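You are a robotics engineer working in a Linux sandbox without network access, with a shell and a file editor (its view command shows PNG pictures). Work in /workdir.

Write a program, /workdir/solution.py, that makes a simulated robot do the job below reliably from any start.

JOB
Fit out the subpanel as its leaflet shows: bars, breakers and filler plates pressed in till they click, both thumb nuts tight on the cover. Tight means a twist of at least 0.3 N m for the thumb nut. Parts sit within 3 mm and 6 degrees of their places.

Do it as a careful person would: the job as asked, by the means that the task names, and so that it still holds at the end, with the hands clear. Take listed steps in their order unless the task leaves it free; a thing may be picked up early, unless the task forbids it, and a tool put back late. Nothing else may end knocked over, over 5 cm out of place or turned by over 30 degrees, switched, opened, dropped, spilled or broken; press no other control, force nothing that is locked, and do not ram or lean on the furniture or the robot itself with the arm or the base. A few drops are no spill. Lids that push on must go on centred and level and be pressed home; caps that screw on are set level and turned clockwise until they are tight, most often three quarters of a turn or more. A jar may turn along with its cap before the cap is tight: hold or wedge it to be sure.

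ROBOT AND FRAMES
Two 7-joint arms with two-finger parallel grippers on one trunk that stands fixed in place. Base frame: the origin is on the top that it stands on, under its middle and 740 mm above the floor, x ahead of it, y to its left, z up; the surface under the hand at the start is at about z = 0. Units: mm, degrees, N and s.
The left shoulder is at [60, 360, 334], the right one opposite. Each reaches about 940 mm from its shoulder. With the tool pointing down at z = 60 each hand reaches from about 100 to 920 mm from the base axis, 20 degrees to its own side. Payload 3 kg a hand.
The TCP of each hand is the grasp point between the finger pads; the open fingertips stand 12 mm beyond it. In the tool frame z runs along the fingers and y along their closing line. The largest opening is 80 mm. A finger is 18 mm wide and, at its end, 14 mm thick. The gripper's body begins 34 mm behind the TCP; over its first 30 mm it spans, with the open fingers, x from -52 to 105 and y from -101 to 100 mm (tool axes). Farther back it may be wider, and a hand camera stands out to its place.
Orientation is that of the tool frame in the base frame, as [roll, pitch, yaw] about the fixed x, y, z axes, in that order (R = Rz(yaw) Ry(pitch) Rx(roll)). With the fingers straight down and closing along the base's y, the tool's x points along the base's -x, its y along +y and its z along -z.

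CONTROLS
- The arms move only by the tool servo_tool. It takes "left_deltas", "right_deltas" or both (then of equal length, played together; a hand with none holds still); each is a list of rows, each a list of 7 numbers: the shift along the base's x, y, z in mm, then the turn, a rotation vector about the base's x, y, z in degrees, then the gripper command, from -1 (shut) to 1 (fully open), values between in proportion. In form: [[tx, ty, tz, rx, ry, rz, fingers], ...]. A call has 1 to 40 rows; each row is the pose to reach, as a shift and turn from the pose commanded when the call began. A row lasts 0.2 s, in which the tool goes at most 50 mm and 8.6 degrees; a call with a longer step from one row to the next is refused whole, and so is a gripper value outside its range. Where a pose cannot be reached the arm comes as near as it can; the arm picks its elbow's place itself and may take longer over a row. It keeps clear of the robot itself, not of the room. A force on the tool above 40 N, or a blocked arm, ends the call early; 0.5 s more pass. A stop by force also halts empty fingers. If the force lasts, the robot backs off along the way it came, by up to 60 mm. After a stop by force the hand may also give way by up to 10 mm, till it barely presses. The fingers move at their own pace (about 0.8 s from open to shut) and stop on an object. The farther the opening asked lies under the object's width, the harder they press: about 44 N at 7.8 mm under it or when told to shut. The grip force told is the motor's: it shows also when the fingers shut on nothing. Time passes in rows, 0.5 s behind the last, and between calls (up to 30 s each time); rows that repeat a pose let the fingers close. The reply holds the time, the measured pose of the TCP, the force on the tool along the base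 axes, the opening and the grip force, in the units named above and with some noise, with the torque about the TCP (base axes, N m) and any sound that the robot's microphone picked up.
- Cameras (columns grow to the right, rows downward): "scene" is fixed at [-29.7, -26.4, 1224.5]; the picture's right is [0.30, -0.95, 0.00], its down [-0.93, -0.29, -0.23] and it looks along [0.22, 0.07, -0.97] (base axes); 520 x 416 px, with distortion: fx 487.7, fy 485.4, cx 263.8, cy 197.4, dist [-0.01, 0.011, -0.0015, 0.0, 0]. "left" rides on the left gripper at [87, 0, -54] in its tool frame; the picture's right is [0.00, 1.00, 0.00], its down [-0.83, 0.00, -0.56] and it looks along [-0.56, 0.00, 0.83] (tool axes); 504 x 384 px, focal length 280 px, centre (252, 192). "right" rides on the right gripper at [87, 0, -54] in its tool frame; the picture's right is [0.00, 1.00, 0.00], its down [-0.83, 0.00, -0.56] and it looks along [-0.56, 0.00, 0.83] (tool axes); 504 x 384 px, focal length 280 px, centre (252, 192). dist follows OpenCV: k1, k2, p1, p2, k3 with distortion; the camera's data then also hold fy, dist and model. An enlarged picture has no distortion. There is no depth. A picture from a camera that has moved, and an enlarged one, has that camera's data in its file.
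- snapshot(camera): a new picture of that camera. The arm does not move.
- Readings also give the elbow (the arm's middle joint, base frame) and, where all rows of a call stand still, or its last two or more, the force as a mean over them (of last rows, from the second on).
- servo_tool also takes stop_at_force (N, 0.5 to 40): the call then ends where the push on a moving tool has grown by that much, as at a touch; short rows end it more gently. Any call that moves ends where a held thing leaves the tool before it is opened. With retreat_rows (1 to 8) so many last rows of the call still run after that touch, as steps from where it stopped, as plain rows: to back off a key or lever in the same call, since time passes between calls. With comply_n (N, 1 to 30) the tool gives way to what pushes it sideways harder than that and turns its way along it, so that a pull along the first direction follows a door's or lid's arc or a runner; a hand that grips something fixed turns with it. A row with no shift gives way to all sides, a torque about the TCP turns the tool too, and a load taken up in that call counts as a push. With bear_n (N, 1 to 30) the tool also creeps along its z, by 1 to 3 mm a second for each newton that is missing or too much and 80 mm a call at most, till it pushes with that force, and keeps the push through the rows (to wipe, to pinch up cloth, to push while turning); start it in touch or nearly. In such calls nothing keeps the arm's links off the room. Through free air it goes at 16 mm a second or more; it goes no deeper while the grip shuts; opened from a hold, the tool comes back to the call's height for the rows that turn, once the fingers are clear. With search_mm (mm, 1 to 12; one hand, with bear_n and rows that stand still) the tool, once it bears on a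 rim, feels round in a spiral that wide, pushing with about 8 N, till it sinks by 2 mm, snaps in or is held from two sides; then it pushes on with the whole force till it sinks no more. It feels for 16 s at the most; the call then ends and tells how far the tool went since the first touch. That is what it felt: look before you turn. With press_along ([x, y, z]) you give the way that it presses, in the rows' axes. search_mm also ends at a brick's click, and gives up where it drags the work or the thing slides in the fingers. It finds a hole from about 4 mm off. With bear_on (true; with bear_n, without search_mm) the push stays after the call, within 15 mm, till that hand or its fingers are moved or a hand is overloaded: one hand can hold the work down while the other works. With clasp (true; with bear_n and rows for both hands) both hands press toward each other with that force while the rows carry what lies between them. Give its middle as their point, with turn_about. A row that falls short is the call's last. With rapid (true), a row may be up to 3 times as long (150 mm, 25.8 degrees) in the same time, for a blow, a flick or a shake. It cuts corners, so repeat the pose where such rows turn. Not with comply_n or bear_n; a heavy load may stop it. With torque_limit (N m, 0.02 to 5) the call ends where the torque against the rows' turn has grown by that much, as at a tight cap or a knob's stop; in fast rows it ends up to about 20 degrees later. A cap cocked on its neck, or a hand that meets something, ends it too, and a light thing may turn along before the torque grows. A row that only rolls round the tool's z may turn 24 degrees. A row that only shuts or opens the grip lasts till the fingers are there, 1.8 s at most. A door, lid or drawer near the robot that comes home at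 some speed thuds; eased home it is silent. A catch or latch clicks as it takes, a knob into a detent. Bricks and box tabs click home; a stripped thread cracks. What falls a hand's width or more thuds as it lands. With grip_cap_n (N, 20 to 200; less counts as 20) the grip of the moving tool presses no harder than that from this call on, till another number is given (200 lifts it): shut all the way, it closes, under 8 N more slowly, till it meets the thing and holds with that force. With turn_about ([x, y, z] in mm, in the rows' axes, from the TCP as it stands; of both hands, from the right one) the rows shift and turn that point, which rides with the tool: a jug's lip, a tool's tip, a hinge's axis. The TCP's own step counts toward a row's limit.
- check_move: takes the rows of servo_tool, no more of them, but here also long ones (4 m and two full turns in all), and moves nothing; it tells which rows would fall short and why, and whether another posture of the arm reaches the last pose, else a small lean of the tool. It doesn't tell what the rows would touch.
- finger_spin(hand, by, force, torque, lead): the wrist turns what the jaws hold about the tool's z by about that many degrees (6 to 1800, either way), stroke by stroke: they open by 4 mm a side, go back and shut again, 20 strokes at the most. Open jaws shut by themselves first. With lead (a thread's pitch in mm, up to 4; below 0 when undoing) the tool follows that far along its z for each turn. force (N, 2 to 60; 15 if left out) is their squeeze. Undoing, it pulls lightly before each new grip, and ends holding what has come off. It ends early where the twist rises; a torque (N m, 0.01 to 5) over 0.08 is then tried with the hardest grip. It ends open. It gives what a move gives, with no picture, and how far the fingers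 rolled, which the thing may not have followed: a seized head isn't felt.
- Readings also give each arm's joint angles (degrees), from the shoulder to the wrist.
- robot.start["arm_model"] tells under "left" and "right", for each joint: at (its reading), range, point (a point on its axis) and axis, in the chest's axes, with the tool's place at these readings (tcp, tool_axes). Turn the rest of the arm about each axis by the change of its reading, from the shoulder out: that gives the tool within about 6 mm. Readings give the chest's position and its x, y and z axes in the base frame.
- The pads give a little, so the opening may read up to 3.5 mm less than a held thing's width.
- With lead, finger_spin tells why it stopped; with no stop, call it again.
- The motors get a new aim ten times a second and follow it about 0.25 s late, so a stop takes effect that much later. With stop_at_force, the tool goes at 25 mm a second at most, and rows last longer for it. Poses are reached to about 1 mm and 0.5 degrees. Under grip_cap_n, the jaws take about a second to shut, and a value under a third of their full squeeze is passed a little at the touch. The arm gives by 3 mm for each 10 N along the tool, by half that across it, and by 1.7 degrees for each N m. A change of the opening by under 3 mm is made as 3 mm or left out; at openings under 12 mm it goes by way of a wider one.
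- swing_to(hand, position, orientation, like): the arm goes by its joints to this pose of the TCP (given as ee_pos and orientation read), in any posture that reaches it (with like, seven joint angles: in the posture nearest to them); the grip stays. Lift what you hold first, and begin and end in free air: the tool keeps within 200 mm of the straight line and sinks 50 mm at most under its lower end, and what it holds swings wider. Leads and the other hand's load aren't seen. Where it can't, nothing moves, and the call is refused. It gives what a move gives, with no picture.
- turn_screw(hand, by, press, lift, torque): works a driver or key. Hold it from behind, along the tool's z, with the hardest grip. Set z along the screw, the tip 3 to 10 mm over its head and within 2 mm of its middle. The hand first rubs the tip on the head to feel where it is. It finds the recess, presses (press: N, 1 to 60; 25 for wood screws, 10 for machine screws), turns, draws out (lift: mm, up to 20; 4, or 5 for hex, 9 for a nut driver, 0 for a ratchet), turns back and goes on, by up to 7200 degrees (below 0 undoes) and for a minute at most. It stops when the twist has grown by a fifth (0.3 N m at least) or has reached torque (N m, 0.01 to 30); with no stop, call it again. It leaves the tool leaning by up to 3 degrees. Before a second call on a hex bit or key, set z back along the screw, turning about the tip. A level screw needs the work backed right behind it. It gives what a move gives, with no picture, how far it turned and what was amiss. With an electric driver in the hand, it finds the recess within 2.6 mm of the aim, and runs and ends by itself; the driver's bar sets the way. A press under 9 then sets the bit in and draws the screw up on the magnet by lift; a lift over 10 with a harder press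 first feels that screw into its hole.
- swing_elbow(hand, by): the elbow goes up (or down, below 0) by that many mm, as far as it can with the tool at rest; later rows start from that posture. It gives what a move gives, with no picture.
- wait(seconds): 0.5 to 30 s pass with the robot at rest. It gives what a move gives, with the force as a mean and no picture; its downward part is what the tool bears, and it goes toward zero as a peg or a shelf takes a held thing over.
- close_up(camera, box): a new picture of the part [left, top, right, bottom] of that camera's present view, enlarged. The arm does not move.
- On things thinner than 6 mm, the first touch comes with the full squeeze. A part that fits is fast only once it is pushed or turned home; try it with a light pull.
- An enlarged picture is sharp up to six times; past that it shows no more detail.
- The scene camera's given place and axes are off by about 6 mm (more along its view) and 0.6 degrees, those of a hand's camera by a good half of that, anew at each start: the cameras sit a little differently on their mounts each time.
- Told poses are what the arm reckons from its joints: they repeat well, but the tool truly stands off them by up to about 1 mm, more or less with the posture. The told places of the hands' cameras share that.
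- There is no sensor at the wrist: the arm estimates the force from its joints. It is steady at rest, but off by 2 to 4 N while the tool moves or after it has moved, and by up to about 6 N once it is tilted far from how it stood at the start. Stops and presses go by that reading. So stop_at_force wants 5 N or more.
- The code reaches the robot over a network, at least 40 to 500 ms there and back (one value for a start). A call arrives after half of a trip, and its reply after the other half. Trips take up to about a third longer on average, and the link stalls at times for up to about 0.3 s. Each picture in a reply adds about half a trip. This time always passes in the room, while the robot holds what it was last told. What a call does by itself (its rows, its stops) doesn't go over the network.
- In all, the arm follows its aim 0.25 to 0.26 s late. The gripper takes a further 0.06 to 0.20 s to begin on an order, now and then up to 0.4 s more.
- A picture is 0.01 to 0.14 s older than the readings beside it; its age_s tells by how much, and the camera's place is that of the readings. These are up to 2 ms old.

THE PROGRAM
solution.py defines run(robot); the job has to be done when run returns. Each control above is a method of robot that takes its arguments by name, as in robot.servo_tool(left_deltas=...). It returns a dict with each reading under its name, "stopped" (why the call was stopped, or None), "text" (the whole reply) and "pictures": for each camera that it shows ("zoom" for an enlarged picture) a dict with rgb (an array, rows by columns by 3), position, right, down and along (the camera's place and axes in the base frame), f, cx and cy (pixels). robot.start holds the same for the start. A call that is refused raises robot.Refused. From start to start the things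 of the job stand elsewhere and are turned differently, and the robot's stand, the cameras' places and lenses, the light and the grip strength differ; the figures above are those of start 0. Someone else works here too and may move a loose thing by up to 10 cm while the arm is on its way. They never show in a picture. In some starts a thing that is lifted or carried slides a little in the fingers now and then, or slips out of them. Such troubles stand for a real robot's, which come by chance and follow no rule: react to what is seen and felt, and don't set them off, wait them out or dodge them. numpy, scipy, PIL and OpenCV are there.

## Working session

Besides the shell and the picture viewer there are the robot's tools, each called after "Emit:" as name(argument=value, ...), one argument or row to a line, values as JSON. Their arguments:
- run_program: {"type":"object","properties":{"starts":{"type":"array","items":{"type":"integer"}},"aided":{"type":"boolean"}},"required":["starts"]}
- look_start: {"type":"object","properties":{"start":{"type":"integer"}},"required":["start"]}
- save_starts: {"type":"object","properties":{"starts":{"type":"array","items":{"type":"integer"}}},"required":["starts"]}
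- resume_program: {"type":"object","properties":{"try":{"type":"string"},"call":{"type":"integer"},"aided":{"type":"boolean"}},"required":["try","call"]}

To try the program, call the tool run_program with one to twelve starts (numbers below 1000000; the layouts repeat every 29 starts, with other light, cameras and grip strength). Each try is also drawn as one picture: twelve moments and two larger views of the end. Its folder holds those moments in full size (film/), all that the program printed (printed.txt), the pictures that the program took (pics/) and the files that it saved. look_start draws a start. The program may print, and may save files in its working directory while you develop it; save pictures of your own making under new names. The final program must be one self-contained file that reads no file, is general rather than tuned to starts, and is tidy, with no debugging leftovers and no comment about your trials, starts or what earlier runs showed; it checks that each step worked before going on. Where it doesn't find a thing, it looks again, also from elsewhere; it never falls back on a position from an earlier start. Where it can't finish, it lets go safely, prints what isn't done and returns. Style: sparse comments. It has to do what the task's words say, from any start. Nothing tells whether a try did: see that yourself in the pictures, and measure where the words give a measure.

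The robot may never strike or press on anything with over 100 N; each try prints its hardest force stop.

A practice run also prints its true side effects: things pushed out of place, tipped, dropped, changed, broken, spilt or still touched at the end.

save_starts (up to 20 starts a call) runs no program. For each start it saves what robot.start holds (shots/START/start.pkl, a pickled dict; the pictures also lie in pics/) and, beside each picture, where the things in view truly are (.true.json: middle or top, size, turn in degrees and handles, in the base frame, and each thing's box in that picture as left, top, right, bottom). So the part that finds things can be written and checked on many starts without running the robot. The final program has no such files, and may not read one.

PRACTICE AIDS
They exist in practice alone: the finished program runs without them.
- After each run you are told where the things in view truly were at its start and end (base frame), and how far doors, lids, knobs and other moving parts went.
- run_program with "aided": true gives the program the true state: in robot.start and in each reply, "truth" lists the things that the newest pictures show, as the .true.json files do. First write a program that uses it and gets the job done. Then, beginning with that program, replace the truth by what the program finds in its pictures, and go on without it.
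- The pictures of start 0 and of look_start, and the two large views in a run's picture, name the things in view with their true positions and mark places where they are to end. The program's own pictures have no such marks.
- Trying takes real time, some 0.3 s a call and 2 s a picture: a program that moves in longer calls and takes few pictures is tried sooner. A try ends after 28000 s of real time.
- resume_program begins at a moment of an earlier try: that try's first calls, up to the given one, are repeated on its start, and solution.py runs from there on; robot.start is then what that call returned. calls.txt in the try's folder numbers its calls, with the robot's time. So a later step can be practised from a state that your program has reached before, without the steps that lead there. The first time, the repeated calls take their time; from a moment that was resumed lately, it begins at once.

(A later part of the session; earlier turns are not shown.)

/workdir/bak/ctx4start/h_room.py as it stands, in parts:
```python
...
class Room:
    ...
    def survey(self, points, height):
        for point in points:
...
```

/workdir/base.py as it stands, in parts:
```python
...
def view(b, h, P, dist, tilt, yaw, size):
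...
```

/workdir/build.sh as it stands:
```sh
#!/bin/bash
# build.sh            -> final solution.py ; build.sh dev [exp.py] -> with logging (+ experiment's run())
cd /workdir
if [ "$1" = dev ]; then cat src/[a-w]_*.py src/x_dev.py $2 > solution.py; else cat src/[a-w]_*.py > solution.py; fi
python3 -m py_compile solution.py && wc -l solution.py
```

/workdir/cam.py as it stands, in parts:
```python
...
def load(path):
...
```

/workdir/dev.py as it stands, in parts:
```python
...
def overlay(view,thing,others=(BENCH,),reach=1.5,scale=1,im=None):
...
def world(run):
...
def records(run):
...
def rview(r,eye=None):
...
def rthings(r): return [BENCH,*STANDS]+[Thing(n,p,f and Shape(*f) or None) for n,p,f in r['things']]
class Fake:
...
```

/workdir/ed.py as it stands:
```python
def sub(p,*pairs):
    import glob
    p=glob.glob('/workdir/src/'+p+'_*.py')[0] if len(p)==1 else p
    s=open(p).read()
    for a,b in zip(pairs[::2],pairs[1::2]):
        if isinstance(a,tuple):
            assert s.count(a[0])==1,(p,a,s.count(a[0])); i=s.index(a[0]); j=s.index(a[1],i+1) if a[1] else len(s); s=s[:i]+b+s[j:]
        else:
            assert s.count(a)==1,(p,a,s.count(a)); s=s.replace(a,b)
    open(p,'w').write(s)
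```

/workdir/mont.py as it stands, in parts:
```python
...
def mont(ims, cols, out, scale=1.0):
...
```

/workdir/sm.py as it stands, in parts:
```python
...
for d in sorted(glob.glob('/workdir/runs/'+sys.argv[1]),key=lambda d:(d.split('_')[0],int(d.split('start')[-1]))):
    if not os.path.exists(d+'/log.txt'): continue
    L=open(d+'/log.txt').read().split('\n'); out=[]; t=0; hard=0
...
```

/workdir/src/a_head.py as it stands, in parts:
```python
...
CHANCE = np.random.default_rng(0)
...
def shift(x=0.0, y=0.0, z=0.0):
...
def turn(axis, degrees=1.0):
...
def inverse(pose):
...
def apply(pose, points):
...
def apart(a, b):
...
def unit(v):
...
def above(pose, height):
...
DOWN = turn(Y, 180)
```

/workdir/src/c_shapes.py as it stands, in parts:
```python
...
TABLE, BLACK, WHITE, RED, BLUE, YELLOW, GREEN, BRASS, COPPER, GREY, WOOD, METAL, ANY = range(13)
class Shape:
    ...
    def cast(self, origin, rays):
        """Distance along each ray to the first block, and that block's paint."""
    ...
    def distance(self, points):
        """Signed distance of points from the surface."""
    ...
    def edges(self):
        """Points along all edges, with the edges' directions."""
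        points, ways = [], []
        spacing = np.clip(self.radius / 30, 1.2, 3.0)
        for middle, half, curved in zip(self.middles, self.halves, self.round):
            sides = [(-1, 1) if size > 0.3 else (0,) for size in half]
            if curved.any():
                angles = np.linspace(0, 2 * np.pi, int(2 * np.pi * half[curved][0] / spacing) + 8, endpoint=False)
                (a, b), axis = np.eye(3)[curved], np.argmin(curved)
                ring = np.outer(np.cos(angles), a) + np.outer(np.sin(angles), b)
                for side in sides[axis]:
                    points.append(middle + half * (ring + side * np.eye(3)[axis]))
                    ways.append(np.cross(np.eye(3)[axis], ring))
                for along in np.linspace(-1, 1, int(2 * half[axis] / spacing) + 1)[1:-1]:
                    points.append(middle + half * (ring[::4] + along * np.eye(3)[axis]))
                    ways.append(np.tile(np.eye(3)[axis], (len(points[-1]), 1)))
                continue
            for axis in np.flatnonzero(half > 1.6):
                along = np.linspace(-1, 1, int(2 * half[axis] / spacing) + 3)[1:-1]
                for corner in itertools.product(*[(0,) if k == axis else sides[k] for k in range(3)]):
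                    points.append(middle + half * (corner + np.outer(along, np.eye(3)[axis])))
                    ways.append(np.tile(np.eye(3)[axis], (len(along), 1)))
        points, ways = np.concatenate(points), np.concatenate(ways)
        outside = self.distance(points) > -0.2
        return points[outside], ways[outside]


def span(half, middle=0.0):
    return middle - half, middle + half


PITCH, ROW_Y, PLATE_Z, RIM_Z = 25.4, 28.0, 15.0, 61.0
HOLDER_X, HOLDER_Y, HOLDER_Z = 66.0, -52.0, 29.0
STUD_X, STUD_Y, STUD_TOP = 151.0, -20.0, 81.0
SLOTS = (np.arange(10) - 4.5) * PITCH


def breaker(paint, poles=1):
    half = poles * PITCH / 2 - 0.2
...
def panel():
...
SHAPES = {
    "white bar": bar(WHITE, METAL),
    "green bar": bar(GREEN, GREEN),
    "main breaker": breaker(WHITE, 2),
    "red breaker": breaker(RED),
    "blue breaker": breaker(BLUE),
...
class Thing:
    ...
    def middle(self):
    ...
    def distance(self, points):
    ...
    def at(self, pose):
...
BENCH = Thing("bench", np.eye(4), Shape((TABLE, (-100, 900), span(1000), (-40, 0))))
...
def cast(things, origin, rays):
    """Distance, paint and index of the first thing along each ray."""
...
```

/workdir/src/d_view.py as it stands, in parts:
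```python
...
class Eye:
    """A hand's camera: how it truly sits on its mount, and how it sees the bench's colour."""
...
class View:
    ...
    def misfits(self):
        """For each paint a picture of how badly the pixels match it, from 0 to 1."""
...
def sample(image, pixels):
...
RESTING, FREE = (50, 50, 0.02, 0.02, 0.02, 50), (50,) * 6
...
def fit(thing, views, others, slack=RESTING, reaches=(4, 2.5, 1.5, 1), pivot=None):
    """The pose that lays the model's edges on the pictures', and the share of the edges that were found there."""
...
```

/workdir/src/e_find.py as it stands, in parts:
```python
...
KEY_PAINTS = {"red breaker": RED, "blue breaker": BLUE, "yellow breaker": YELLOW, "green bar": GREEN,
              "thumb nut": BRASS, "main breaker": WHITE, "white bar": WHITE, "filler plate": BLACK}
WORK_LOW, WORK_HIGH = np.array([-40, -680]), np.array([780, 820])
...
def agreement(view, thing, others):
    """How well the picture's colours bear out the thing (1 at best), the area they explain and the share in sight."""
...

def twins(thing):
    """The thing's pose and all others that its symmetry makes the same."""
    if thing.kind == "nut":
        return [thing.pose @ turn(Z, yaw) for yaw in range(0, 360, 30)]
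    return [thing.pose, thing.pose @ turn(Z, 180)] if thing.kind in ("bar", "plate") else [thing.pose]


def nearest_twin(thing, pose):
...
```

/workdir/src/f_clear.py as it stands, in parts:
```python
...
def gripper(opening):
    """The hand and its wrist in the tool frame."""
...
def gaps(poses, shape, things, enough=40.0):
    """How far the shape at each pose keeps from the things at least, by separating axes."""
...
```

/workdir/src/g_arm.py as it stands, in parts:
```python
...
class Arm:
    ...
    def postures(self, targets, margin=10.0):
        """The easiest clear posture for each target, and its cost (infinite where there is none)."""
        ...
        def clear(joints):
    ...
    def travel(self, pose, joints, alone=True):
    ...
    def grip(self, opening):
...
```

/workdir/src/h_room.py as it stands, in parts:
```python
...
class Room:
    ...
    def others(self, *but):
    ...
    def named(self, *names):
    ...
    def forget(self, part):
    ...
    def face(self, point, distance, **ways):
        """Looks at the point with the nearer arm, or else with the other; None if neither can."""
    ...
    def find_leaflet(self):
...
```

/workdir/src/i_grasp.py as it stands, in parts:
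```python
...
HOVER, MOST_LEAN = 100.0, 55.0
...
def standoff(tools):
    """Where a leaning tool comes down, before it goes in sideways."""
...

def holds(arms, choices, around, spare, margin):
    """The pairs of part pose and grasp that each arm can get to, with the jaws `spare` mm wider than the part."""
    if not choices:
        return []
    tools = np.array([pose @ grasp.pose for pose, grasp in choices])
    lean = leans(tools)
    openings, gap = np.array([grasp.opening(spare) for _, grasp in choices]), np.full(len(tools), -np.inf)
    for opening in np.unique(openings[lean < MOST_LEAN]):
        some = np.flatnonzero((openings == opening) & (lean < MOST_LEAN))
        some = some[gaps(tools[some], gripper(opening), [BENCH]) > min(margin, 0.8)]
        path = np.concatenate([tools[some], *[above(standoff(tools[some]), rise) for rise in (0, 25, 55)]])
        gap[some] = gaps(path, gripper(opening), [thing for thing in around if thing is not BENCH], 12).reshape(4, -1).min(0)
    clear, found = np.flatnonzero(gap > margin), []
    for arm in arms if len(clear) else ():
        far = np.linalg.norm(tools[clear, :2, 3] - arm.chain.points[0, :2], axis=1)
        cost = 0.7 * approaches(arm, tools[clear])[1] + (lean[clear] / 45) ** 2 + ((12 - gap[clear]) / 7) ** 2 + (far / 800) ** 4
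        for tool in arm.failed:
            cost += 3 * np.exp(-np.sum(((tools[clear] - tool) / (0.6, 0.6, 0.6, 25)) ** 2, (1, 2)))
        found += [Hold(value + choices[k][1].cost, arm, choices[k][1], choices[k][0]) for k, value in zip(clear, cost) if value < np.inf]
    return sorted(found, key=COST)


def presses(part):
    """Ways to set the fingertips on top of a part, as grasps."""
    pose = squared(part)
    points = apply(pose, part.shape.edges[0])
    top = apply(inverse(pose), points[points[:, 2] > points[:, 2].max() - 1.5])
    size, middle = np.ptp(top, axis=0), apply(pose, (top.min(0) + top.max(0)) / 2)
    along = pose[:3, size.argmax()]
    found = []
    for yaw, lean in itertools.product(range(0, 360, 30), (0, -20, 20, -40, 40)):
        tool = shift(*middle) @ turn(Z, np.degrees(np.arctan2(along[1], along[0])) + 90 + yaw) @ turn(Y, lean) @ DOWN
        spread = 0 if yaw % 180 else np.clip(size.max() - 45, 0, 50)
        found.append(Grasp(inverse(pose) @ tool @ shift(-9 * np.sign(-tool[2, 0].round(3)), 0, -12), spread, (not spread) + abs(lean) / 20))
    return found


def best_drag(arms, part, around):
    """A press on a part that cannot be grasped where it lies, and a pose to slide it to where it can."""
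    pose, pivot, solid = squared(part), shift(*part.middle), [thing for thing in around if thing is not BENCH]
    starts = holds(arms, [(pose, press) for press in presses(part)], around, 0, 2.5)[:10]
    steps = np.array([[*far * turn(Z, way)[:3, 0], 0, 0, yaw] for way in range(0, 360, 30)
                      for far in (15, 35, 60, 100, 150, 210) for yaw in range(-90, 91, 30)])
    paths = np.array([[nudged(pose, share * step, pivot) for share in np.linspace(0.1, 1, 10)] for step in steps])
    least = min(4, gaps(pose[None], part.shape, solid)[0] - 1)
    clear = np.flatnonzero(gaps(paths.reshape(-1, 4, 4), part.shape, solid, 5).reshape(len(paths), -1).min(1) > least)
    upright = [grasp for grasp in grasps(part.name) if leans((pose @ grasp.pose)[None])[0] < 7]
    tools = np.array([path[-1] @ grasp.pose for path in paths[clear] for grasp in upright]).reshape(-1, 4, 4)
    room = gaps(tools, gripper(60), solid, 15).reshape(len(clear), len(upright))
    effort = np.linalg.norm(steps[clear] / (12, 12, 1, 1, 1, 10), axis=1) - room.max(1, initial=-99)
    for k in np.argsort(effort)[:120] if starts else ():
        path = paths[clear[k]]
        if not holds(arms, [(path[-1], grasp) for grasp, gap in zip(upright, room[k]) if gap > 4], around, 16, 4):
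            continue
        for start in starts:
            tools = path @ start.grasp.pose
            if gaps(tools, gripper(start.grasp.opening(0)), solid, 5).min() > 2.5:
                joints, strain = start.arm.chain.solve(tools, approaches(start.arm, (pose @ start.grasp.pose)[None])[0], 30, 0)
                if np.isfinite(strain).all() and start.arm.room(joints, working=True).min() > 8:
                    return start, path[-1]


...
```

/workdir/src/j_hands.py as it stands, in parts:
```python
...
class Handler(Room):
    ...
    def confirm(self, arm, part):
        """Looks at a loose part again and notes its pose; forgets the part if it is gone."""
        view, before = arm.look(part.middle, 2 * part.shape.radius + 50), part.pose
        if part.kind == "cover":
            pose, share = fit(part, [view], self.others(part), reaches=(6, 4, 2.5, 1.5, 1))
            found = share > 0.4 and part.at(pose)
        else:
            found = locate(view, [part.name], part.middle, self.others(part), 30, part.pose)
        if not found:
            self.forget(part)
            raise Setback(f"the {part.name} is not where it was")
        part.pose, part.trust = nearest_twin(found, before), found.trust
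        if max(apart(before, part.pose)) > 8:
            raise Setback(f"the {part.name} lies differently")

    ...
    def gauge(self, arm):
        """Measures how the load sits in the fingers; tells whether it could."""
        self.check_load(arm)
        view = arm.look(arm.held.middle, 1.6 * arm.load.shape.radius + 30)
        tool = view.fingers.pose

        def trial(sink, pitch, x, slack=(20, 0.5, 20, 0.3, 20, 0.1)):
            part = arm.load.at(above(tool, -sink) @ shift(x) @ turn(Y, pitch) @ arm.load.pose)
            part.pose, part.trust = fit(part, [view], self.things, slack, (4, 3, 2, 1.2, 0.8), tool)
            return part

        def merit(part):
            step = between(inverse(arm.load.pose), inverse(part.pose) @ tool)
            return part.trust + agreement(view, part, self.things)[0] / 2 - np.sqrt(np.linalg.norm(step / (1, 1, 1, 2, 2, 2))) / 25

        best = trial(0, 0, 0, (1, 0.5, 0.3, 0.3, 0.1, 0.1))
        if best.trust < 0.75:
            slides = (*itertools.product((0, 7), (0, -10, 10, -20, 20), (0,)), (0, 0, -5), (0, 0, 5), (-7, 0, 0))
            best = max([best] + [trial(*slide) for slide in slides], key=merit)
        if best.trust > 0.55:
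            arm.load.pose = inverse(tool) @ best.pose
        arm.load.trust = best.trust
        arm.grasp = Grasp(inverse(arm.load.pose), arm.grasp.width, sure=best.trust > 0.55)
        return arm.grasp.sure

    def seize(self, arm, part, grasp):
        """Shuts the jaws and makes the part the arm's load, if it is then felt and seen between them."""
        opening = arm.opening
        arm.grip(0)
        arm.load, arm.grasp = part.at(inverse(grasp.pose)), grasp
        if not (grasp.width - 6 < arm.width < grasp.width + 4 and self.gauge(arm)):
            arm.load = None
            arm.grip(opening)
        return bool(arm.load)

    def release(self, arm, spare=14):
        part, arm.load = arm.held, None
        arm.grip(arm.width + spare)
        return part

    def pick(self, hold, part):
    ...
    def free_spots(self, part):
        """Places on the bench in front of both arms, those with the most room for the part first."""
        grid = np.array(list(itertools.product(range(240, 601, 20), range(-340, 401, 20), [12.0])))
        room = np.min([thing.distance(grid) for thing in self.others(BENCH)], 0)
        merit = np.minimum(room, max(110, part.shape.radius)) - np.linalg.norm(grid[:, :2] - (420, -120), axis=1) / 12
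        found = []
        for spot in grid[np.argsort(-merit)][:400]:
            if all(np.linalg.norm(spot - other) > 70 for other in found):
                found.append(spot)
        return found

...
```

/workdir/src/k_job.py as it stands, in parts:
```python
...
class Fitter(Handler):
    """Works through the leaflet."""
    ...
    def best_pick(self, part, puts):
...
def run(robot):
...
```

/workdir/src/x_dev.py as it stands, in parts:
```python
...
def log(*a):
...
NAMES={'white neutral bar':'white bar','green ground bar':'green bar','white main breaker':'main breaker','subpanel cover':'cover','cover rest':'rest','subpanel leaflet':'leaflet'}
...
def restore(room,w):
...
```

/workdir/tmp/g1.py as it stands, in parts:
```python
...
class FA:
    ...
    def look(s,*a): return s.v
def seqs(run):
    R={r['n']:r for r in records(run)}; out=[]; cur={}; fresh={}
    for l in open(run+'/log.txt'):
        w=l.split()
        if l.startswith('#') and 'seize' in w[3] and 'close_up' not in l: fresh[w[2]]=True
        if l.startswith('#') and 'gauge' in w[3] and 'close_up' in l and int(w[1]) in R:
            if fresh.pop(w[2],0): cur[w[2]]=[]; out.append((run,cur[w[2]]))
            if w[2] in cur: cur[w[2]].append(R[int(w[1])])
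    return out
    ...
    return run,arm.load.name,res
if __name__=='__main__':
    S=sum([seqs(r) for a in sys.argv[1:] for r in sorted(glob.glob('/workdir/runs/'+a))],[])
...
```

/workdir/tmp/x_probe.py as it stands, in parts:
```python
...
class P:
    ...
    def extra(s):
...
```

```bash
cd /workdir && export OMP_NUM_THREADS=1; python3 - <<'EOF'
from ed import sub
sub('c','''        return points[outside], ways[outside]
''','''        return points[outside], ways[outside]

    @functools.cached_property
    def skin(self):
        """Points spread over the surface, with their normals and paints."""
        found, spacing = [], np.cbrt(np.prod(self.high - self.low)) / 7
        for normal in (X, Y, Z, -X, -Y, -Z):
            ticks = [[0] if way else np.linspace(low, high, 2 * round((high - low) / spacing) + 1)[1::2]
                     for low, high, way in zip(self.low, self.high, normal)]
            origin = self.middle + 1e4 * normal
            rays = unit(np.array(list(itertools.product(*ticks))) - origin)
            found += [(origin + depth * ray, normal, paint) for ray, depth, paint in zip(rays, *self.cast(origin, rays)) if depth < np.inf]
        return [np.array(values) for values in zip(*found)]
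''')
sub('e','''def twins(thing):''','''class Survey:
    """A view, with how much better than the known things each paint explains its pixels."""

    def __init__(self, view, others):
        self.view, misfits = view, np.array(view.misfits)[:, ::2, ::2]
        self.rays = view.rays(np.stack(np.meshgrid(*[np.arange(0, size, 2) for size in view.size]), -1))
        hits = cast([view.fingers, *others], view.pose[:3, 3], self.rays.reshape(-1, 3))
        self.depth, behind, _ = (values.reshape(misfits.shape[1:]) for values in hits)
        self.gains = (np.take_along_axis(misfits, behind[None], 0) - misfits) * (behind != ANY)

    def seeds(self, paint, count):
        """Points that may lie on something unknown of this paint."""
        odds = cv2.erode(self.gains[paint], np.ones((3, 3))).clip(1e-3).astype(float).ravel() ** 4
        rays, origin = CHANCE.choice(self.rays.reshape(-1, 3), count, p=odds / odds.sum()), self.view.pose[:3, 3]
        return origin + rays * (CHANCE.uniform(5, 105, (count, 1)) - origin[2]) / rays[:, 2:]

    def score(self, poses, points, normals, paints):
        local = (inverse(self.view.pose) @ poses).astype(np.float32)
        places = local[:, :3, :3] @ points.T.astype(np.float32) + local[:, :3, 3:]
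        depth = np.linalg.norm(places, axis=1)
        facing = -(local[:, :3, :3] @ normals.T.astype(np.float32) * places).sum(1) / depth
        pixels = (self.view.centre[:, None] + self.view.focal * places[:, :2] / places[:, 2:]).transpose(0, 2, 1)
        inside = self.view.inside(pixels)
        columns, rows = (pixels / 2 + 0.5).astype(int).transpose(2, 0, 1) * inside
        return (self.gains[paints, rows, columns] * facing.clip(0) * inside * (depth < self.depth[rows, columns] + 3)).sum(1)


def tumbled(views, name, others):
    """A part at whatever height and tilt it has come to rest, from views of it from several sides; None if there is none."""
    shape, surveys = SHAPES[name], [Survey(view, others) for view in views]
    points, _, paints = shape.skin

    def score(poses, stride=1):
        return sum(survey.score(poses, *[values[::stride] for values in shape.skin]) for survey in surveys)

    def shaken(poses, size):
        jolts = np.tile(np.eye(4), (len(poses), 1, 1))
        jolts[:, :3, :3] = Rotation.from_rotvec(CHANCE.normal(0, 2 * size / shape.radius, (len(poses), 3))).as_matrix()
        jolts[:, :3, 3] = shape.middle - jolts[:, :3, :3] @ shape.middle + CHANCE.normal(0, size, (len(poses), 3))
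        return poses @ jolts

    poses = np.tile(np.eye(4), (8000 * len(views), 1, 1))
    poses[:, :3, :3] = Rotation.from_quat(CHANCE.normal(size=(len(poses), 4))).as_matrix()
    anchors = CHANCE.choice(points[paints == KEY_PAINTS[name]], len(poses))
    poses[:, :3, 3] = np.concatenate([survey.seeds(KEY_PAINTS[name], 8000) for survey in surveys]) - (poses[:, :3, :3] @ anchors[..., None])[..., 0]
    scores = score(poses, 5)
    for count, size, stride in ((400, 0.12, 3), (100, 0.06, 2), (30, 0.025, 1)):
        poses = poses[np.argsort(-scores)[:count]]
        scores = score(poses, stride)
        for _ in range(50):
            trials = shaken(poses, size * shape.radius)
            gained = score(trials, stride) - scores
            poses[gained > 0], scores = trials[gained > 0], scores + gained.clip(0)
    found = []
    for pose, value in sorted(zip(poses, scores), key=operator.itemgetter(1), reverse=True):
        part = Thing(name, pose)
        if len(found) < 8 and all(max(apart(nearest_twin(part, seen), seen)) > 10 for _, seen, _ in found):
            part.pose, share = fit(part, views, others, FREE, (6, 4, 3, 2, 1.5, 1))
            matches, _, sights = np.transpose([agreement(view, part, others) for view in views])
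            part.trust = share * (matches @ sights) / max(sights.sum(), 1.5) * (abs(gaps(part.pose[None], shape, others)[0]) < 7)
            found.append((part.trust * value, pose, part))
    best = max(found, key=operator.itemgetter(0))[2]
    return best if best.trust > 0.0 else None


def twins(thing):''')
sub('i','''def holds(arms,''','''def blind(tools, around):
    """Whether the camera, from above each tool pose, fails to show where the fingers are to go."""
    cameras = above(standoff(tools), HOVER) @ Eye.MOUNT
    sight = tools[:, :3, 3] - cameras[:, :3, 3]
    line = cameras[:, None, :3, 3] + np.linspace(0.4, 0.85, 10)[:, None] * sight[:, None]
    return (np.min([thing.distance(line) for thing in around], (0, 2)) < 8) | ((unit(sight) * cameras[:, :3, 2]).sum(1) < 0.86)


def holds(arms,''',
'''        for tool in arm.failed:''','''        cost += 1.5 * blind(tools[clear], around)
        for tool in arm.failed:''',
'''(not spread) + abs(lean) / 20))''','''2 * (not spread) + abs(lean) / 20))''',
'''around, 0, 2.5)[:10]''','''around, 0, 2.5)[:16]''',
'''            if gaps(tools, gripper(start.grasp.opening(0)), solid, 5).min() > 2.5:''',
'''            steers = start.grasp.width > 20 or not steps[clear[k], 5]
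            if steers and gaps(tools, gripper(start.grasp.opening(0)), solid, 5).min() > 2.5:''',
'''np.argsort(effort)[:120] if starts''','''np.argsort(effort)[:250] if starts''')
sub('j',
'''        if not found:
            self.forget(part)''','''            if not found and agreement(view, part, self.others(part))[2] < 0.75:
                return
        if not found:
            self.forget(part)''',
('''        """Shuts the jaws and makes''','''    def release'''),
'''        """Shuts the jaws and makes the part the arm's load, if it is then felt between them."""
        opening = arm.opening
        arm.grip(0)
        if grasp.width - 6 < arm.width < grasp.width + 4:
            arm.load, arm.grasp = part.at(inverse(grasp.pose)), grasp
        else:
            arm.grip(opening)
        return bool(arm.load)

''',
'''range(240, 601, 20), range(-340, 401, 20), [12.0])))
''','''range(240, 581, 20), range(-340, 401, 20), [12.0])))
        grid = grid[np.min([np.linalg.norm(grid[:, :2] - arm.chain.points[0, :2], axis=1) for arm in self.arms], 0) > 300]
''',
'''        arm.load.trust = best.trust
''','')
EOF
python3 - <<'EOF'
from dev import *
for lean in (-45,-30,-15,0,15,30,45):
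    T=(shift(400,0,20)@turn(Y,lean)@DOWN)[None]; c=above(standoff(T),HOVER)@Eye.MOUNT; s=T[:,:3,3]-c[:,:3,3]; print(lean,(unit(s)*c[:,:3,2]).sum(1),blind(T,[BENCH]),end='; ')
print({n:len(SHAPES[n].skin[0]) for n in KEY_PAINTS})
EOF
cat > tmp/e11.py <<'EOF'
import glob
def _run(robot):
    f=Fitter(robot); k=min(range(29),key=lambda k:np.abs(np.array(pickle.load(open(f'/workdir/shots/{k}/start.pkl','rb'))['pictures']['scene']['position'])-robot.start['pictures']['scene']['position']).sum())
    restore(f,pickle.load(open(sorted(glob.glob(f'/workdir/runs/0[12][74]_start{k}/world.pkl'))[-1],'rb'))); rng=np.random.default_rng(k)
    if not f.named('leaflet'): f.find_leaflet()
    for n,name in enumerate(rng.permutation([rng.choice(['white bar','green bar']),'main breaker',rng.choice(['red breaker','yellow breaker']),'blue breaker','thumb nut','filler plate'])):
        try:
            picks=[(p,part) for part in f.named(name) if (p:=f.best_pick(part,[]))]
            if not picks: continue
            p,part=min(picks,key=lambda c:c[0].cost); f.pick(p,part); arm=p.arm
            spot=apply(f.panel.pose,(-120+80*n+rng.uniform(-20,20),rng.uniform(-60,60),0)) if n<4 else rng.choice([t for t in f.named(*KEY_PAINTS) if t.middle[0]>280 and t.middle[0]<560]).middle*(1,1,0)+rng.uniform(-25,25,3)*(1,1,0)
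            tools=np.array([shift(*spot+(0,0,165))@turn(Z,a+rng.uniform(0,40))@DOWN for a in range(0,360,40)]); q,c=arm.postures(tools,10); c+=rng.uniform(0,1,len(c)); arm.travel(tools[c.argmin()],q[c.argmin()])
            f.release(arm,30); arm.grip(80); log('DROP',name,spot)
            for yaw in (0,120,240):
                if a:=f.face((*spot[:2],30),280,yaws=(yaw,yaw-30,yaw+30),leans=(22,)): a.look((*spot[:2],30),240)
            log('VIEWS',name)
        except Setback as e: log('SETBACK',NCALL[0],e); [f.release(a) for a in f.arms if a.load]
EOF
./build.sh dev tmp/e11.py
```

```text
-45 [0.9] [False]; -30 [0.95] [False]; -15 [0.98] [False]; 0 [1.] [False]; 15 [1.] [False]; 30 [0.99] [False]; 45 [0.96] [False]; {'red breaker': 256, 'blue breaker': 256, 'yellow breaker': 256, 'green bar': 342, 'thumb nut': 232, 'main breaker': 286, 'white bar': 342, 'filler plate': 278}
1943 solution.py
```

Emit:
run_program(
  starts=[0,4,13,6,10,12],
  aided=true,
)

```text
start 0: the program ran to its end; ended at 371 s after 212 calls; force stops 0; side effects: none; picture: runs/025_start0/film.png
truly, at the start (base frame, mm): subpanel cover middle [277.0, 601.0, 22.0], turned -58.0 degrees; white neutral bar middle [461.0, -9.0, 7.0], turned 71.0 degrees; green ground bar middle [247.0, -35.0, 7.0], turned 33.0 degrees; white main breaker middle [454.0, -308.0, 25.0], turned 40.0 degrees; red breaker middle [111.0, 35.0, 12.0], turned -62.0 degrees; blue breaker middle [145.0, 169.0, 35.0], turned 157.0 degrees; blue breaker middle [316.0, -134.0, 12.0], turned 99.0 degrees; yellow breaker middle [564.0, 4.0, 12.0], turned 96.0 degrees; red breaker middle [565.0, -130.0, 12.0], turned -36.0 degrees; blue breaker middle [122.0, -76.0, 12.0], turned -119.0 degrees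; filler plate middle [458.0, -213.0, 11.0], turned 49.0 degrees; filler plate middle [271.0, -222.0, 11.0], turned -73.0 degrees; thumb nut middle [216.0, 134.0, 9.0], turned -91.0 degrees; thumb nut middle [460.0, 166.0, 9.0], turned 9.0 degrees; subpanel leaflet middle [652.0, 275.0, 133.0], turned -91.0 degrees; cover rest middle [310.0, 521.0, 9.0], turned -70.0 degrees
truly, at the end (base frame, mm): subpanel cover middle [277.0, 601.0, 22.0], turned -58.0 degrees; white neutral bar middle [384.0, -8.0, 7.0], turned 34.0 degrees; green ground bar middle [258.0, 17.0, 12.0], turned 179.0 degrees; white main breaker middle [473.0, -80.0, 38.0], turned 38.0 degrees; red breaker middle [111.0, 35.0, 12.0], turned -62.0 degrees; blue breaker middle [145.0, 169.0, 35.0], turned 157.0 degrees; blue breaker middle [351.0, 333.0, 53.0], turned -51.0 degrees; yellow breaker middle [367.0, 223.0, 41.0], turned 0.0 degrees; red breaker middle [565.0, -130.0, 12.0], turned -36.0 degrees; blue breaker middle [122.0, -76.0, 12.0], turned -119.0 degrees; filler plate middle [395.0, 146.0, 35.0], turned 14.0 degrees; filler plate middle [271.0, -222.0, 11.0], turned -73.0 degrees; thumb nut middle [216.0, 134.0, 9.0], turned -91.0 degrees; thumb nut middle [376.0, 98.0, 34.0], turned 87.0 degrees; subpanel leaflet middle [652.0, 275.0, 133.0], turned -91.0 degrees

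start 4: the program ran to its end; ended at 245 s after 147 calls; force stops 0; side effects: none; picture: runs/025_start4/film.png
truly, at the start (base frame, mm): subpanel cover middle [416.0, 434.0, 27.0], turned 168.0 degrees; white neutral bar middle [518.0, 28.0, 12.0], turned -82.0 degrees; green ground bar middle [450.0, -84.0, 12.0], turned -100.0 degrees; white main breaker middle [291.0, -327.0, 25.0], turned -42.0 degrees; red breaker middle [129.0, -96.0, 12.0], turned 129.0 degrees; blue breaker middle [652.0, -248.0, 12.0], turned 42.0 degrees; blue breaker middle [540.0, -208.0, 12.0], turned -44.0 degrees; yellow breaker middle [466.0, -374.0, 12.0], turned 40.0 degrees; red breaker middle [447.0, -181.0, 12.0], turned 112.0 degrees; blue breaker middle [271.0, -532.0, 12.0], turned -172.0 degrees; filler plate middle [367.0, -228.0, 11.0], turned 14.0 degrees; filler plate middle [83.0, -189.0, 11.0], turned -6.0 degrees; thumb nut middle [442.0, 56.0, 9.0], turned -144.0 degrees; thumb nut middle [451.0, 190.0, 9.0], turned 29.0 degrees; subpanel leaflet middle [664.0, 40.0, 133.0], turned -90.0 degrees; cover rest middle [387.0, 345.0, 9.0], turned -106.0 degrees
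truly, at the end (base frame, mm): subpanel cover middle [416.0, 434.0, 27.0], turned 168.0 degrees; white neutral bar middle [518.0, 28.0, 12.0], turned -82.0 degrees; green ground bar middle [450.0, -84.0, 12.0], turned -100.0 degrees; white main breaker middle [355.0, -32.0, 50.0], turned 180.0 degrees; red breaker middle [129.0, -96.0, 12.0], turned 129.0 degrees; blue breaker middle [320.0, -120.0, 58.0], turned 71.0 degrees; blue breaker middle [540.0, -208.0, 12.0], turned -51.0 degrees; yellow breaker middle [322.0, 40.0, 36.0], turned 0.0 degrees; red breaker middle [447.0, -181.0, 12.0], turned 112.0 degrees; blue breaker middle [271.0, -532.0, 12.0], turned -172.0 degrees; filler plate middle [367.0, -228.0, 11.0], turned 14.0 degrees; filler plate middle [530.0, -212.0, 36.0], turned -155.0 degrees; thumb nut middle [442.0, 56.0, 9.0], turned -144.0 degrees; thumb nut middle [441.0, 141.0, 9.0], turned -49.0 degrees; subpanel leaflet middle [664.0, 40.0, 133.0], turned -90.0 degrees; manifold leaflet middle [886.0, 30.0, 133.0], turned 90.0 degrees

start 13: the program ran to its end; ended at 232 s after 142 calls; force stops 0; side effects: none; picture: runs/025_start13/film.png
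truly, at the start (base frame, mm): subpanel cover middle [331.0, 298.0, 29.0], turned -14.0 degrees; white neutral bar middle [500.0, -41.0, 7.0], turned 15.0 degrees; green ground bar middle [240.0, -279.0, 7.0], turned -66.0 degrees; white main breaker middle [527.0, -438.0, 25.0], turned -52.0 degrees; red breaker middle [508.0, -146.0, 12.0], turned 27.0 degrees; blue breaker middle [173.0, -469.0, 12.0], turned -128.0 degrees; blue breaker middle [400.0, -458.0, 12.0], turned -118.0 degrees; yellow breaker middle [359.0, -220.0, 12.0], turned -46.0 degrees; red breaker middle [355.0, -329.0, 12.0], turned -36.0 degrees; blue breaker middle [584.0, -269.0, 12.0], turned -112.0 degrees; filler plate middle [61.0, -152.0, 11.0], turned 112.0 degrees; filler plate middle [131.0, -50.0, 11.0], turned -135.0 degrees; thumb nut middle [476.0, 48.0, 9.0], turned -98.0 degrees; thumb nut middle [453.0, 138.0, 9.0], turned -16.0 degrees; subpanel leaflet middle [670.0, 31.0, 133.0], turned -90.0 degrees; manifold leaflet middle [886.0, 30.0, 133.0], turned 90.0 degrees
truly, at the end (base frame, mm): subpanel cover middle [331.0, 298.0, 29.0], turned -14.0 degrees; white neutral bar middle [500.0, -41.0, 7.0], turned 15.0 degrees; green ground bar middle [240.0, -279.0, 7.0], turned -66.0 degrees; white main breaker middle [203.0, -358.0, 25.0], turned 11.0 degrees; red breaker middle [508.0, -146.0, 12.0], turned 27.0 degrees; blue breaker middle [173.0, -469.0, 12.0], turned -128.0 degrees; blue breaker middle [400.0, -458.0, 12.0], turned -118.0 degrees; yellow breaker middle [329.0, -83.0, 38.0], turned 180.0 degrees; red breaker middle [355.0, -329.0, 12.0], turned -36.0 degrees; blue breaker middle [372.0, -20.0, 40.0], turned -14.0 degrees; filler plate middle [147.0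, -88.0, 11.0], turned 126.0 degrees; filler plate middle [128.0, -45.0, 11.0], turned -137.0 degrees; thumb nut middle [352.0, 46.0, 28.0], turned 111.0 degrees; thumb nut middle [453.0, 138.0, 9.0], turned -16.0 degrees

start 6: the program ran to its end; ended at 248 s after 142 calls; force stops 0; side effects: none; picture: runs/025_start6/film.png
truly, at the start (base frame, mm): subpanel cover middle [393.0, 634.0, 30.0], turned 179.0 degrees; white neutral bar middle [474.0, 271.0, 7.0], turned 137.0 degrees; green ground bar middle [490.0, 134.0, 7.0], turned -177.0 degrees; white main breaker middle [97.0, 126.0, 25.0], turned -172.0 degrees; red breaker middle [423.0, -51.0, 12.0], turned -106.0 degrees; blue breaker middle [564.0, -47.0, 12.0], turned 47.0 degrees; blue breaker middle [625.0, -175.0, 12.0], turned 179.0 degrees; yellow breaker middle [478.0, -159.0, 12.0], turned -79.0 degrees; red breaker middle [236.0, -285.0, 12.0], turned -15.0 degrees; blue breaker middle [489.0, -255.0, 12.0], turned 109.0 degrees; filler plate middle [249.0, -180.0, 11.0], turned 15.0 degrees; filler plate middle [157.0, -113.0, 11.0], turned -10.0 degrees; thumb nut middle [433.0, 81.0, 9.0], turned 80.0 degrees; thumb nut middle [504.0, 357.0, 9.0], turned -28.0 degrees; subpanel leaflet middle [664.0, 240.0, 133.0], turned -90.0 degrees; cover rest middle [399.0, 541.0, 9.0], turned -96.0 degrees
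truly, at the end (base frame, mm): subpanel cover middle [393.0, 634.0, 30.0], turned 179.0 degrees; white neutral bar middle [519.0, 373.0, 7.0], turned 70.0 degrees; green ground bar middle [490.0, 134.0, 7.0], turned -177.0 degrees; white main breaker middle [345.0, 132.0, 48.0], turned 70.0 degrees; red breaker middle [423.0, -51.0, 12.0], turned -106.0 degrees; yellow breaker middle [332.0, 292.0, 57.0], turned -109.0 degrees; red breaker middle [236.0, -285.0, 12.0], turned -15.0 degrees; blue breaker middle [351.0, 204.0, 37.0], turned 180.0 degrees; filler plate middle [249.0, -180.0, 11.0], turned 15.0 degrees; filler plate middle [354.0, 344.0, 22.0], turned 122.0 degrees; thumb nut middle [433.0, 81.0, 9.0], turned 80.0 degrees; thumb nut middle [471.0, 383.0, 9.0], turned 128.0 degrees; subpanel leaflet middle [664.0, 240.0, 133.0], turned -90.0 degrees; cover rest middle [399.0, 541.0, 9.0], turned -96.0 degrees; manifold leaflet middle [886.0, 230.0, 133.0], turned 90.0 degrees

start 10: the program ran to its end; ended at 179 s after 101 calls; force stops 0; side effects: none; picture: runs/025_start10/film.png
truly, at the start (base frame, mm): subpanel cover middle [294.0, 409.0, 25.0], turned 106.0 degrees; white neutral bar middle [495.0, 93.0, 7.0], turned 86.0 degrees; green ground bar middle [302.0, -322.0, 7.0], turned -116.0 degrees; red breaker middle [204.0, -345.0, 12.0], turned -73.0 degrees; blue breaker middle [162.0, -489.0, 12.0], turned -86.0 degrees; blue breaker middle [506.0, -205.0, 12.0], turned -89.0 degrees; yellow breaker middle [396.0, -374.0, 12.0], turned -154.0 degrees; red breaker middle [459.0, -491.0, 12.0], turned 129.0 degrees; blue breaker middle [616.0, -239.0, 12.0], turned 102.0 degrees; filler plate middle [180.0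, -91.0, 11.0], turned -80.0 degrees; filler plate middle [396.0, -267.0, 11.0], turned -139.0 degrees; thumb nut middle [437.0, 180.0, 9.0], turned -30.0 degrees; thumb nut middle [458.0, -53.0, 9.0], turned 178.0 degrees; subpanel leaflet middle [653.0, 77.0, 133.0], turned -84.0 degrees; cover rest middle [324.0, 310.0, 9.0], turned -92.0 degrees
truly, at the end (base frame, mm): subpanel cover middle [294.0, 409.0, 25.0], turned 106.0 degrees; white neutral bar middle [495.0, 93.0, 7.0], turned 86.0 degrees; green ground bar middle [551.0, -80.0, 7.0], turned 107.0 degrees; red breaker middle [204.0, -345.0, 12.0], turned -73.0 degrees; blue breaker middle [162.0, -489.0, 12.0], turned -86.0 degrees; blue breaker middle [505.0, -204.0, 12.0], turned -92.0 degrees; yellow breaker middle [396.0, -374.0, 12.0], turned -154.0 degrees; red breaker middle [459.0, -491.0, 12.0], turned 129.0 degrees; blue breaker middle [616.0, -239.0, 12.0], turned 102.0 degrees; filler plate middle [417.0, -265.0, 11.0], turned -137.0 degrees; thumb nut middle [342.0, -70.0, 30.0], turned -10.0 degrees; thumb nut middle [457.0, -53.0, 9.0], turned 178.0 degrees; subpanel leaflet middle [653.0, 77.0, 133.0], turned -84.0 degrees; cover rest middle [324.0, 310.0, 9.0], turned -92.0 degrees; manifold leaflet middle [886.0, 30.0, 133.0], turned 90.0 degrees

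start 12: the program ran to its end; ended at 234 s after 120 calls; force stops 0; side effects: none; picture: runs/025_start12/film.png
truly, at the start (base frame, mm): subpanel cover middle [292.0, 605.0, 30.0], turned 177.0 degrees; white neutral bar middle [490.0, 245.0, 12.0], turned -90.0 degrees; green ground bar middle [494.0, 133.0, 7.0], turned 121.0 degrees; white main breaker middle [182.0, 260.0, 25.0], turned -171.0 degrees; red breaker middle [167.0, -250.0, 12.0], turned -51.0 degrees; blue breaker middle [383.0, -135.0, 12.0], turned 94.0 degrees; blue breaker middle [443.0, -264.0, 12.0], turned -155.0 degrees; yellow breaker middle [557.0, -172.0, 12.0], turned 49.0 degrees; red breaker middle [304.0, -318.0, 12.0], turned -22.0 degrees; blue breaker middle [270.0, -165.0, 35.0], turned -93.0 degrees; filler plate middle [63.0, -87.0, 11.0], turned -152.0 degrees; filler plate middle [484.0, -47.0, 11.0], turned 104.0 degrees; thumb nut middle [514.0, 327.0, 9.0], turned 105.0 degrees; thumb nut middle [442.0, 250.0, 9.0], turned 110.0 degrees; subpanel leaflet middle [654.0, 256.0, 133.0], turned -90.0 degrees; cover rest middle [318.0, 508.0, 9.0], turned -104.0 degrees
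truly, at the end (base frame, mm): subpanel cover middle [292.0, 605.0, 30.0], turned 177.0 degrees; white neutral bar middle [490.0, 245.0, 12.0], turned -90.0 degrees; green ground bar middle [522.0, 150.0, 7.0], turned 117.0 degrees; white main breaker middle [182.0, 260.0, 25.0], turned -171.0 degrees; red breaker middle [167.0, -250.0, 12.0], turned -51.0 degrees; blue breaker middle [338.0, 188.0, 40.0], turned 81.0 degrees; blue breaker middle [443.0, -264.0, 12.0], turned -155.0 degrees; yellow breaker middle [557.0, -172.0, 12.0], turned 49.0 degrees; red breaker middle [462.0, 103.0, 12.0], turned 40.0 degrees; blue breaker middle [270.0, -165.0, 35.0], turned -93.0 degrees; filler plate middle [63.0, -87.0, 11.0], turned -152.0 degrees; filler plate middle [268.0, 50.0, 15.0], turned 93.0 degrees; thumb nut middle [328.0, 231.0, 25.0], turned 1.0 degrees; thumb nut middle [442.0, 250.0, 9.0], turned 110.0 degrees; subpanel leaflet middle [654.0, 256.0, 133.0], turned -90.0 degrees; manifold leaflet middle [886.0, 230.0, 133.0], turned 90.0 degrees
```

```bash
cd /workdir && export OMP_NUM_THREADS=1; W=300 ./sm.py '025*' | cut -c1-260; cat > tmp/u1.py <<'EOF'
from ds import *
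from multiprocessing import Pool
def work(run):
    R={r['n']:r for r in records(run)}; ns=[]; extra=[]; out=[]; ims=[]
    for l in open(run+'/log.txt'):
        if l.startswith('DROP'): ns=[]
        if l.startswith('#') and 'close_up' in l: ns.append(int(l.split()[1]))
        if l.startswith('VIEWS'):
            name=l[6:].strip(); V=[rview(R[n]) for n in ns]; T=rthings(R[ns[0]])+extra; t=time.process_time(); p=tumbled(V,name,T); t=time.process_time()-t
            c={tuple(x['centre']):x for n in ns for x in R[n]['truth'] if NAMES.get(x['name'],x['name'])==name and all(np.linalg.norm(o.middle-x['centre'])>8 for o in T)}
            s=f'{run[-2:]} {name} '
            if p:
                s+=f'trust {p.trust:.2f} tilt {np.degrees(np.arccos(p.pose[2,2])):.0f} '+' '.join(f"err {np.linalg.norm(p.middle-k):.1f} z{k[2]:.0f} tilt {x['tilt']}" for k,x in c.items())
                if p.trust>.25:
                    room=Fitter(Fake(0)); room.things[:]=T+[p]; h=room.best_pick(p,[]); s+=f' pick {h.cost:.1f}' if h else ' NOPICK'; extra.append(p)
                if min([np.linalg.norm(p.middle-k) for k in c]+[99])>4 or 'NOPICK' in s: ims.append(cv2.putText(overlay(V[0],p,T),s[:22],(3,24),0,.9,(0,255,255),2))
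            out.append(s)
    return out,ims
if __name__=='__main__':
    with Pool(2) as p: r=p.map(work,sorted(glob.glob('/workdir/runs/025*')),1)
    print('\n'.join(sum([x[0] for x in r],[]))); ims=sum([x[1] for x in r],[]); mont(ims,4,'/workdir/tmp/a.png',330/ims[0].shape[1]); print(ims[0].shape)
EOF
time python3 tmp/u1.py
```

```text
025_start0 t=370 pppppp END cpu 13.11 calls 212 :: 
025_start4 t=245 ppppp END cpu 10.78 calls 147 :: 
025_start6 t=248 pp <50 the left arm found no way> pppp <142 lies differently> END cpu 11.62 calls 142 :: 
025_start10 t=178 p <9 was missed> p <9 no clear way for the right arm> p <24 slipped out of the fingers> pp <73 the left arm found no way> p END cpu 11.43 calls 101 :: 
025_start12 t=233 pppp END cpu 10.09 calls 120 :: 
025_start13 t=231 p <5 the left arm found no way> pppp <108 the left arm found no way> p END cpu 11.53 calls 142 :: 
t0 blue breaker 
t0 yellow breaker trust 0.59 tilt 87 err 2.0 z41 tilt 87 pick 1.6
t0 filler plate trust 0.28 tilt 65 err 6.5 z35 tilt 128 NOPICK
t0 thumb nut trust 0.36 tilt 79 err 0.9 z34 tilt 80 NOPICK
t0 green bar trust 0.59 tilt 100 err 1.1 z16 tilt 103 pick 1.6
t0 main breaker trust 0.81 tilt 90 err 1.4 z38 tilt 90 pick 0.6
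10 thumb nut trust 0.27 tilt 87 err 1.6 z30 tilt 90 NOPICK
10 green bar trust 0.63 tilt 102 err 0.5 z7 tilt 102 NOPICK
12 thumb nut trust 0.38 tilt 58 err 5.5 z28 tilt 44 NOPICK
12 blue breaker 
12 filler plate trust 0.62 tilt 176 err 4.4 z15 tilt 180 NOPICK
12 red breaker trust 0.58 tilt 90 err 0.7 z12 tilt 90 pick 6.0
13 thumb nut trust 0.38 tilt 38 err 2.0 z28 tilt 45 NOPICK
13 blue breaker trust 0.63 tilt 92 err 0.9 z40 tilt 90 pick 0.8
13 yellow breaker 
13 main breaker 
t4 main breaker 
t4 yellow breaker trust 0.81 tilt 82 err 1.2 z36 tilt 80 pick 2.3
t4 blue breaker trust 0.67 tilt 43 err 1.7 z58 tilt 42 pick 0.5
t4 thumb nut trust 0.65 tilt 179 err 0.7 z9 tilt 180 pick 1.4
t4 filler plate trust 0.83 tilt 10 err 0.9 z36 tilt 0 pick 0.2
t6 yellow breaker trust 0.24 tilt 119 err 32.2 z57 tilt 10
t6 blue breaker trust 0.77 tilt 111 err 1.0 z35 tilt 109 pick 4.4
t6 main breaker 
t6 white bar trust 0.21 tilt 70 err 69.6 z7 tilt 102
(384, 504, 3)
real	0m48.749s
user	1m26.185s
sys	0m2.911s
```

View /workdir/tmp/a.png

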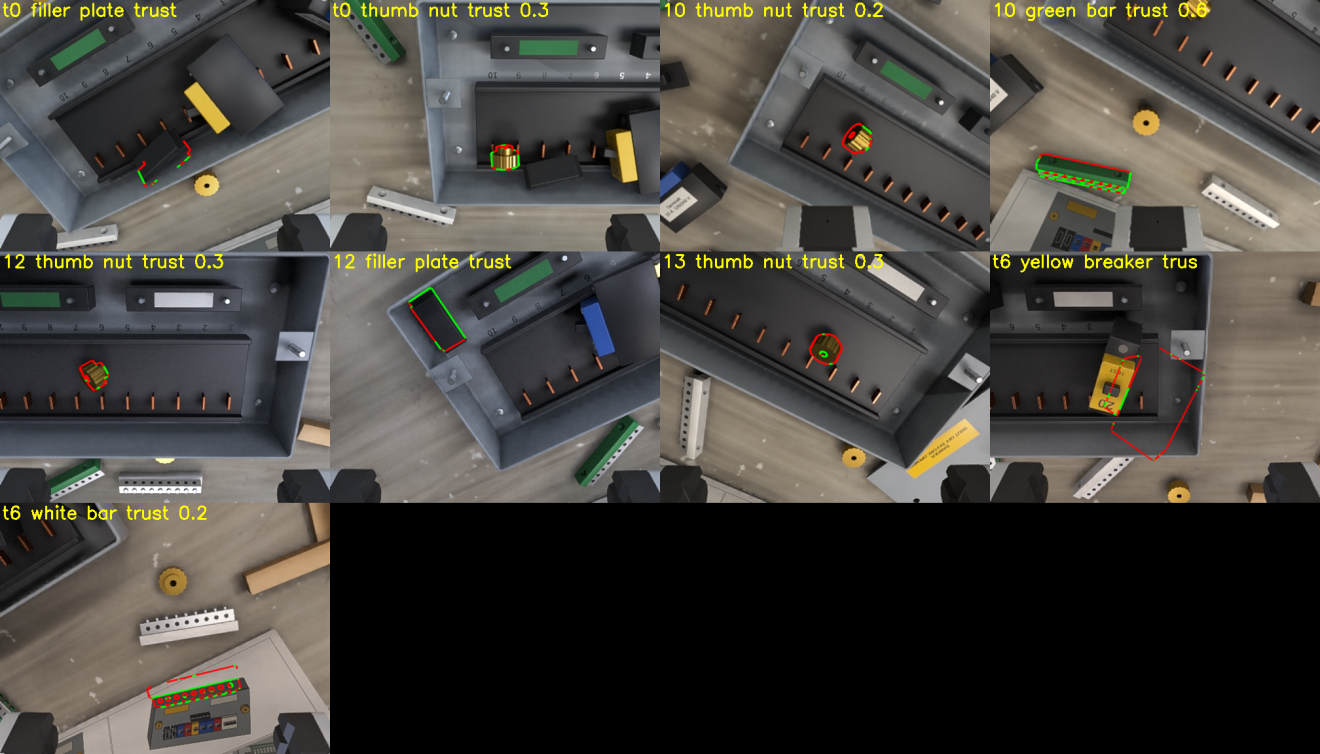

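```bash
cd /workdir && export OMP_NUM_THREADS=1; python3 - <<'EOF'
from ed import sub
sub('e','''        self.gains = (np.take_along_axis(misfits, behind[None], 0) - misfits) * (behind != ANY)
''','''        known = np.take_along_axis(misfits, behind[None], 0)
        shaded = np.where(np.isin(behind, (GREY, WHITE, METAL)), misfits[BLACK] + 0.15, 1)
        self.gains = (np.minimum(known, shaded) - misfits) * (behind != ANY)
        self.gains[WHITE:COPPER] *= 2
''',
'''    def score(poses, stride=1):
        return sum(survey.score(poses, *[values[::stride] for values in shape.skin]) for survey in surveys)
''','''    ground = np.stack(np.meshgrid(*map(np.arange, WORK_LOW, WORK_HIGH, (3, 3)), [0], indexing="ij"), -1)[:, :, 0]
    heights = 1e6 - cast(others, 1e6 * Z, unit(ground - 1e6 * Z).reshape(-1, 3))[0].reshape(ground.shape[:2])

    def score(poses, stride=1):
        x, y, z = (poses[:, :3, :3] @ points[::stride].T + poses[:, :3, 3:]).transpose(1, 0, 2)
        sunk = sample(heights, (np.stack([y, x], -1) - WORK_LOW[::-1]) / 3) - z
        seen = [survey.score(poses, *[values[::stride] for values in shape.skin]) for survey in surveys]
        return np.mean(seen, 0) - (sunk / 10 - 0.2).clip(0, 1).sum(1)
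''',
'''shape.skin

    ground''','''shape.skin
    ground''')
EOF
time python3 tmp/u1.py
```

```text
t0 blue breaker trust 0.26 tilt 2 err 2.8 z53 tilt 11 pick 2.0
t0 yellow breaker trust 0.59 tilt 87 err 2.0 z41 tilt 87 pick 3.1
t0 filler plate trust 0.27 tilt 40 err 11.7 z35 tilt 128 pick 3.5
t0 thumb nut trust 0.35 tilt 65 err 2.5 z34 tilt 80 NOPICK
t0 green bar trust 0.59 tilt 100 err 1.1 z16 tilt 103 pick 1.6
t0 main breaker trust 0.81 tilt 90 err 1.4 z38 tilt 90 pick 0.6
10 thumb nut trust 0.22 tilt 111 err 3.7 z30 tilt 90
10 green bar trust 0.63 tilt 102 err 0.5 z7 tilt 102 NOPICK
12 thumb nut trust 0.36 tilt 58 err 5.1 z28 tilt 44 NOPICK
12 blue breaker 
12 filler plate trust 0.65 tilt 174 err 163.5 z15 tilt 180 pick 2.3
12 red breaker trust 0.58 tilt 90 err 0.8 z12 tilt 90 pick 6.0
13 thumb nut trust 0.36 tilt 35 err 2.3 z28 tilt 45 NOPICK
13 blue breaker trust 0.63 tilt 92 err 0.9 z40 tilt 90 pick 0.8
13 yellow breaker 
13 main breaker trust 0.01 tilt 59 err 404.4 z25 tilt 90
t4 main breaker trust 0.16 tilt 108 err 0.6 z50 tilt 107
t4 yellow breaker trust 0.81 tilt 82 err 1.2 z36 tilt 80 pick 2.3
t4 blue breaker trust 0.67 tilt 43 err 1.7 z58 tilt 42 pick 0.5
t4 thumb nut trust 0.63 tilt 179 err 0.7 z9 tilt 180 pick 1.3
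t4 filler plate trust 0.82 tilt 10 err 0.9 z36 tilt 0 pick 0.2
t6 yellow breaker trust 0.60 tilt 10 err 1.1 z57 tilt 10 pick 0.9
t6 blue breaker trust 0.76 tilt 111 err 1.0 z35 tilt 109 pick 4.4
t6 main breaker trust 0.18 tilt 98 err 92.4 z48 tilt 162
t6 white bar trust 0.18 tilt 115 err 62.9 z7 tilt 102
(384, 504, 3)
real	0m52.248s
user	1m31.420s
sys	0m3.100s
```

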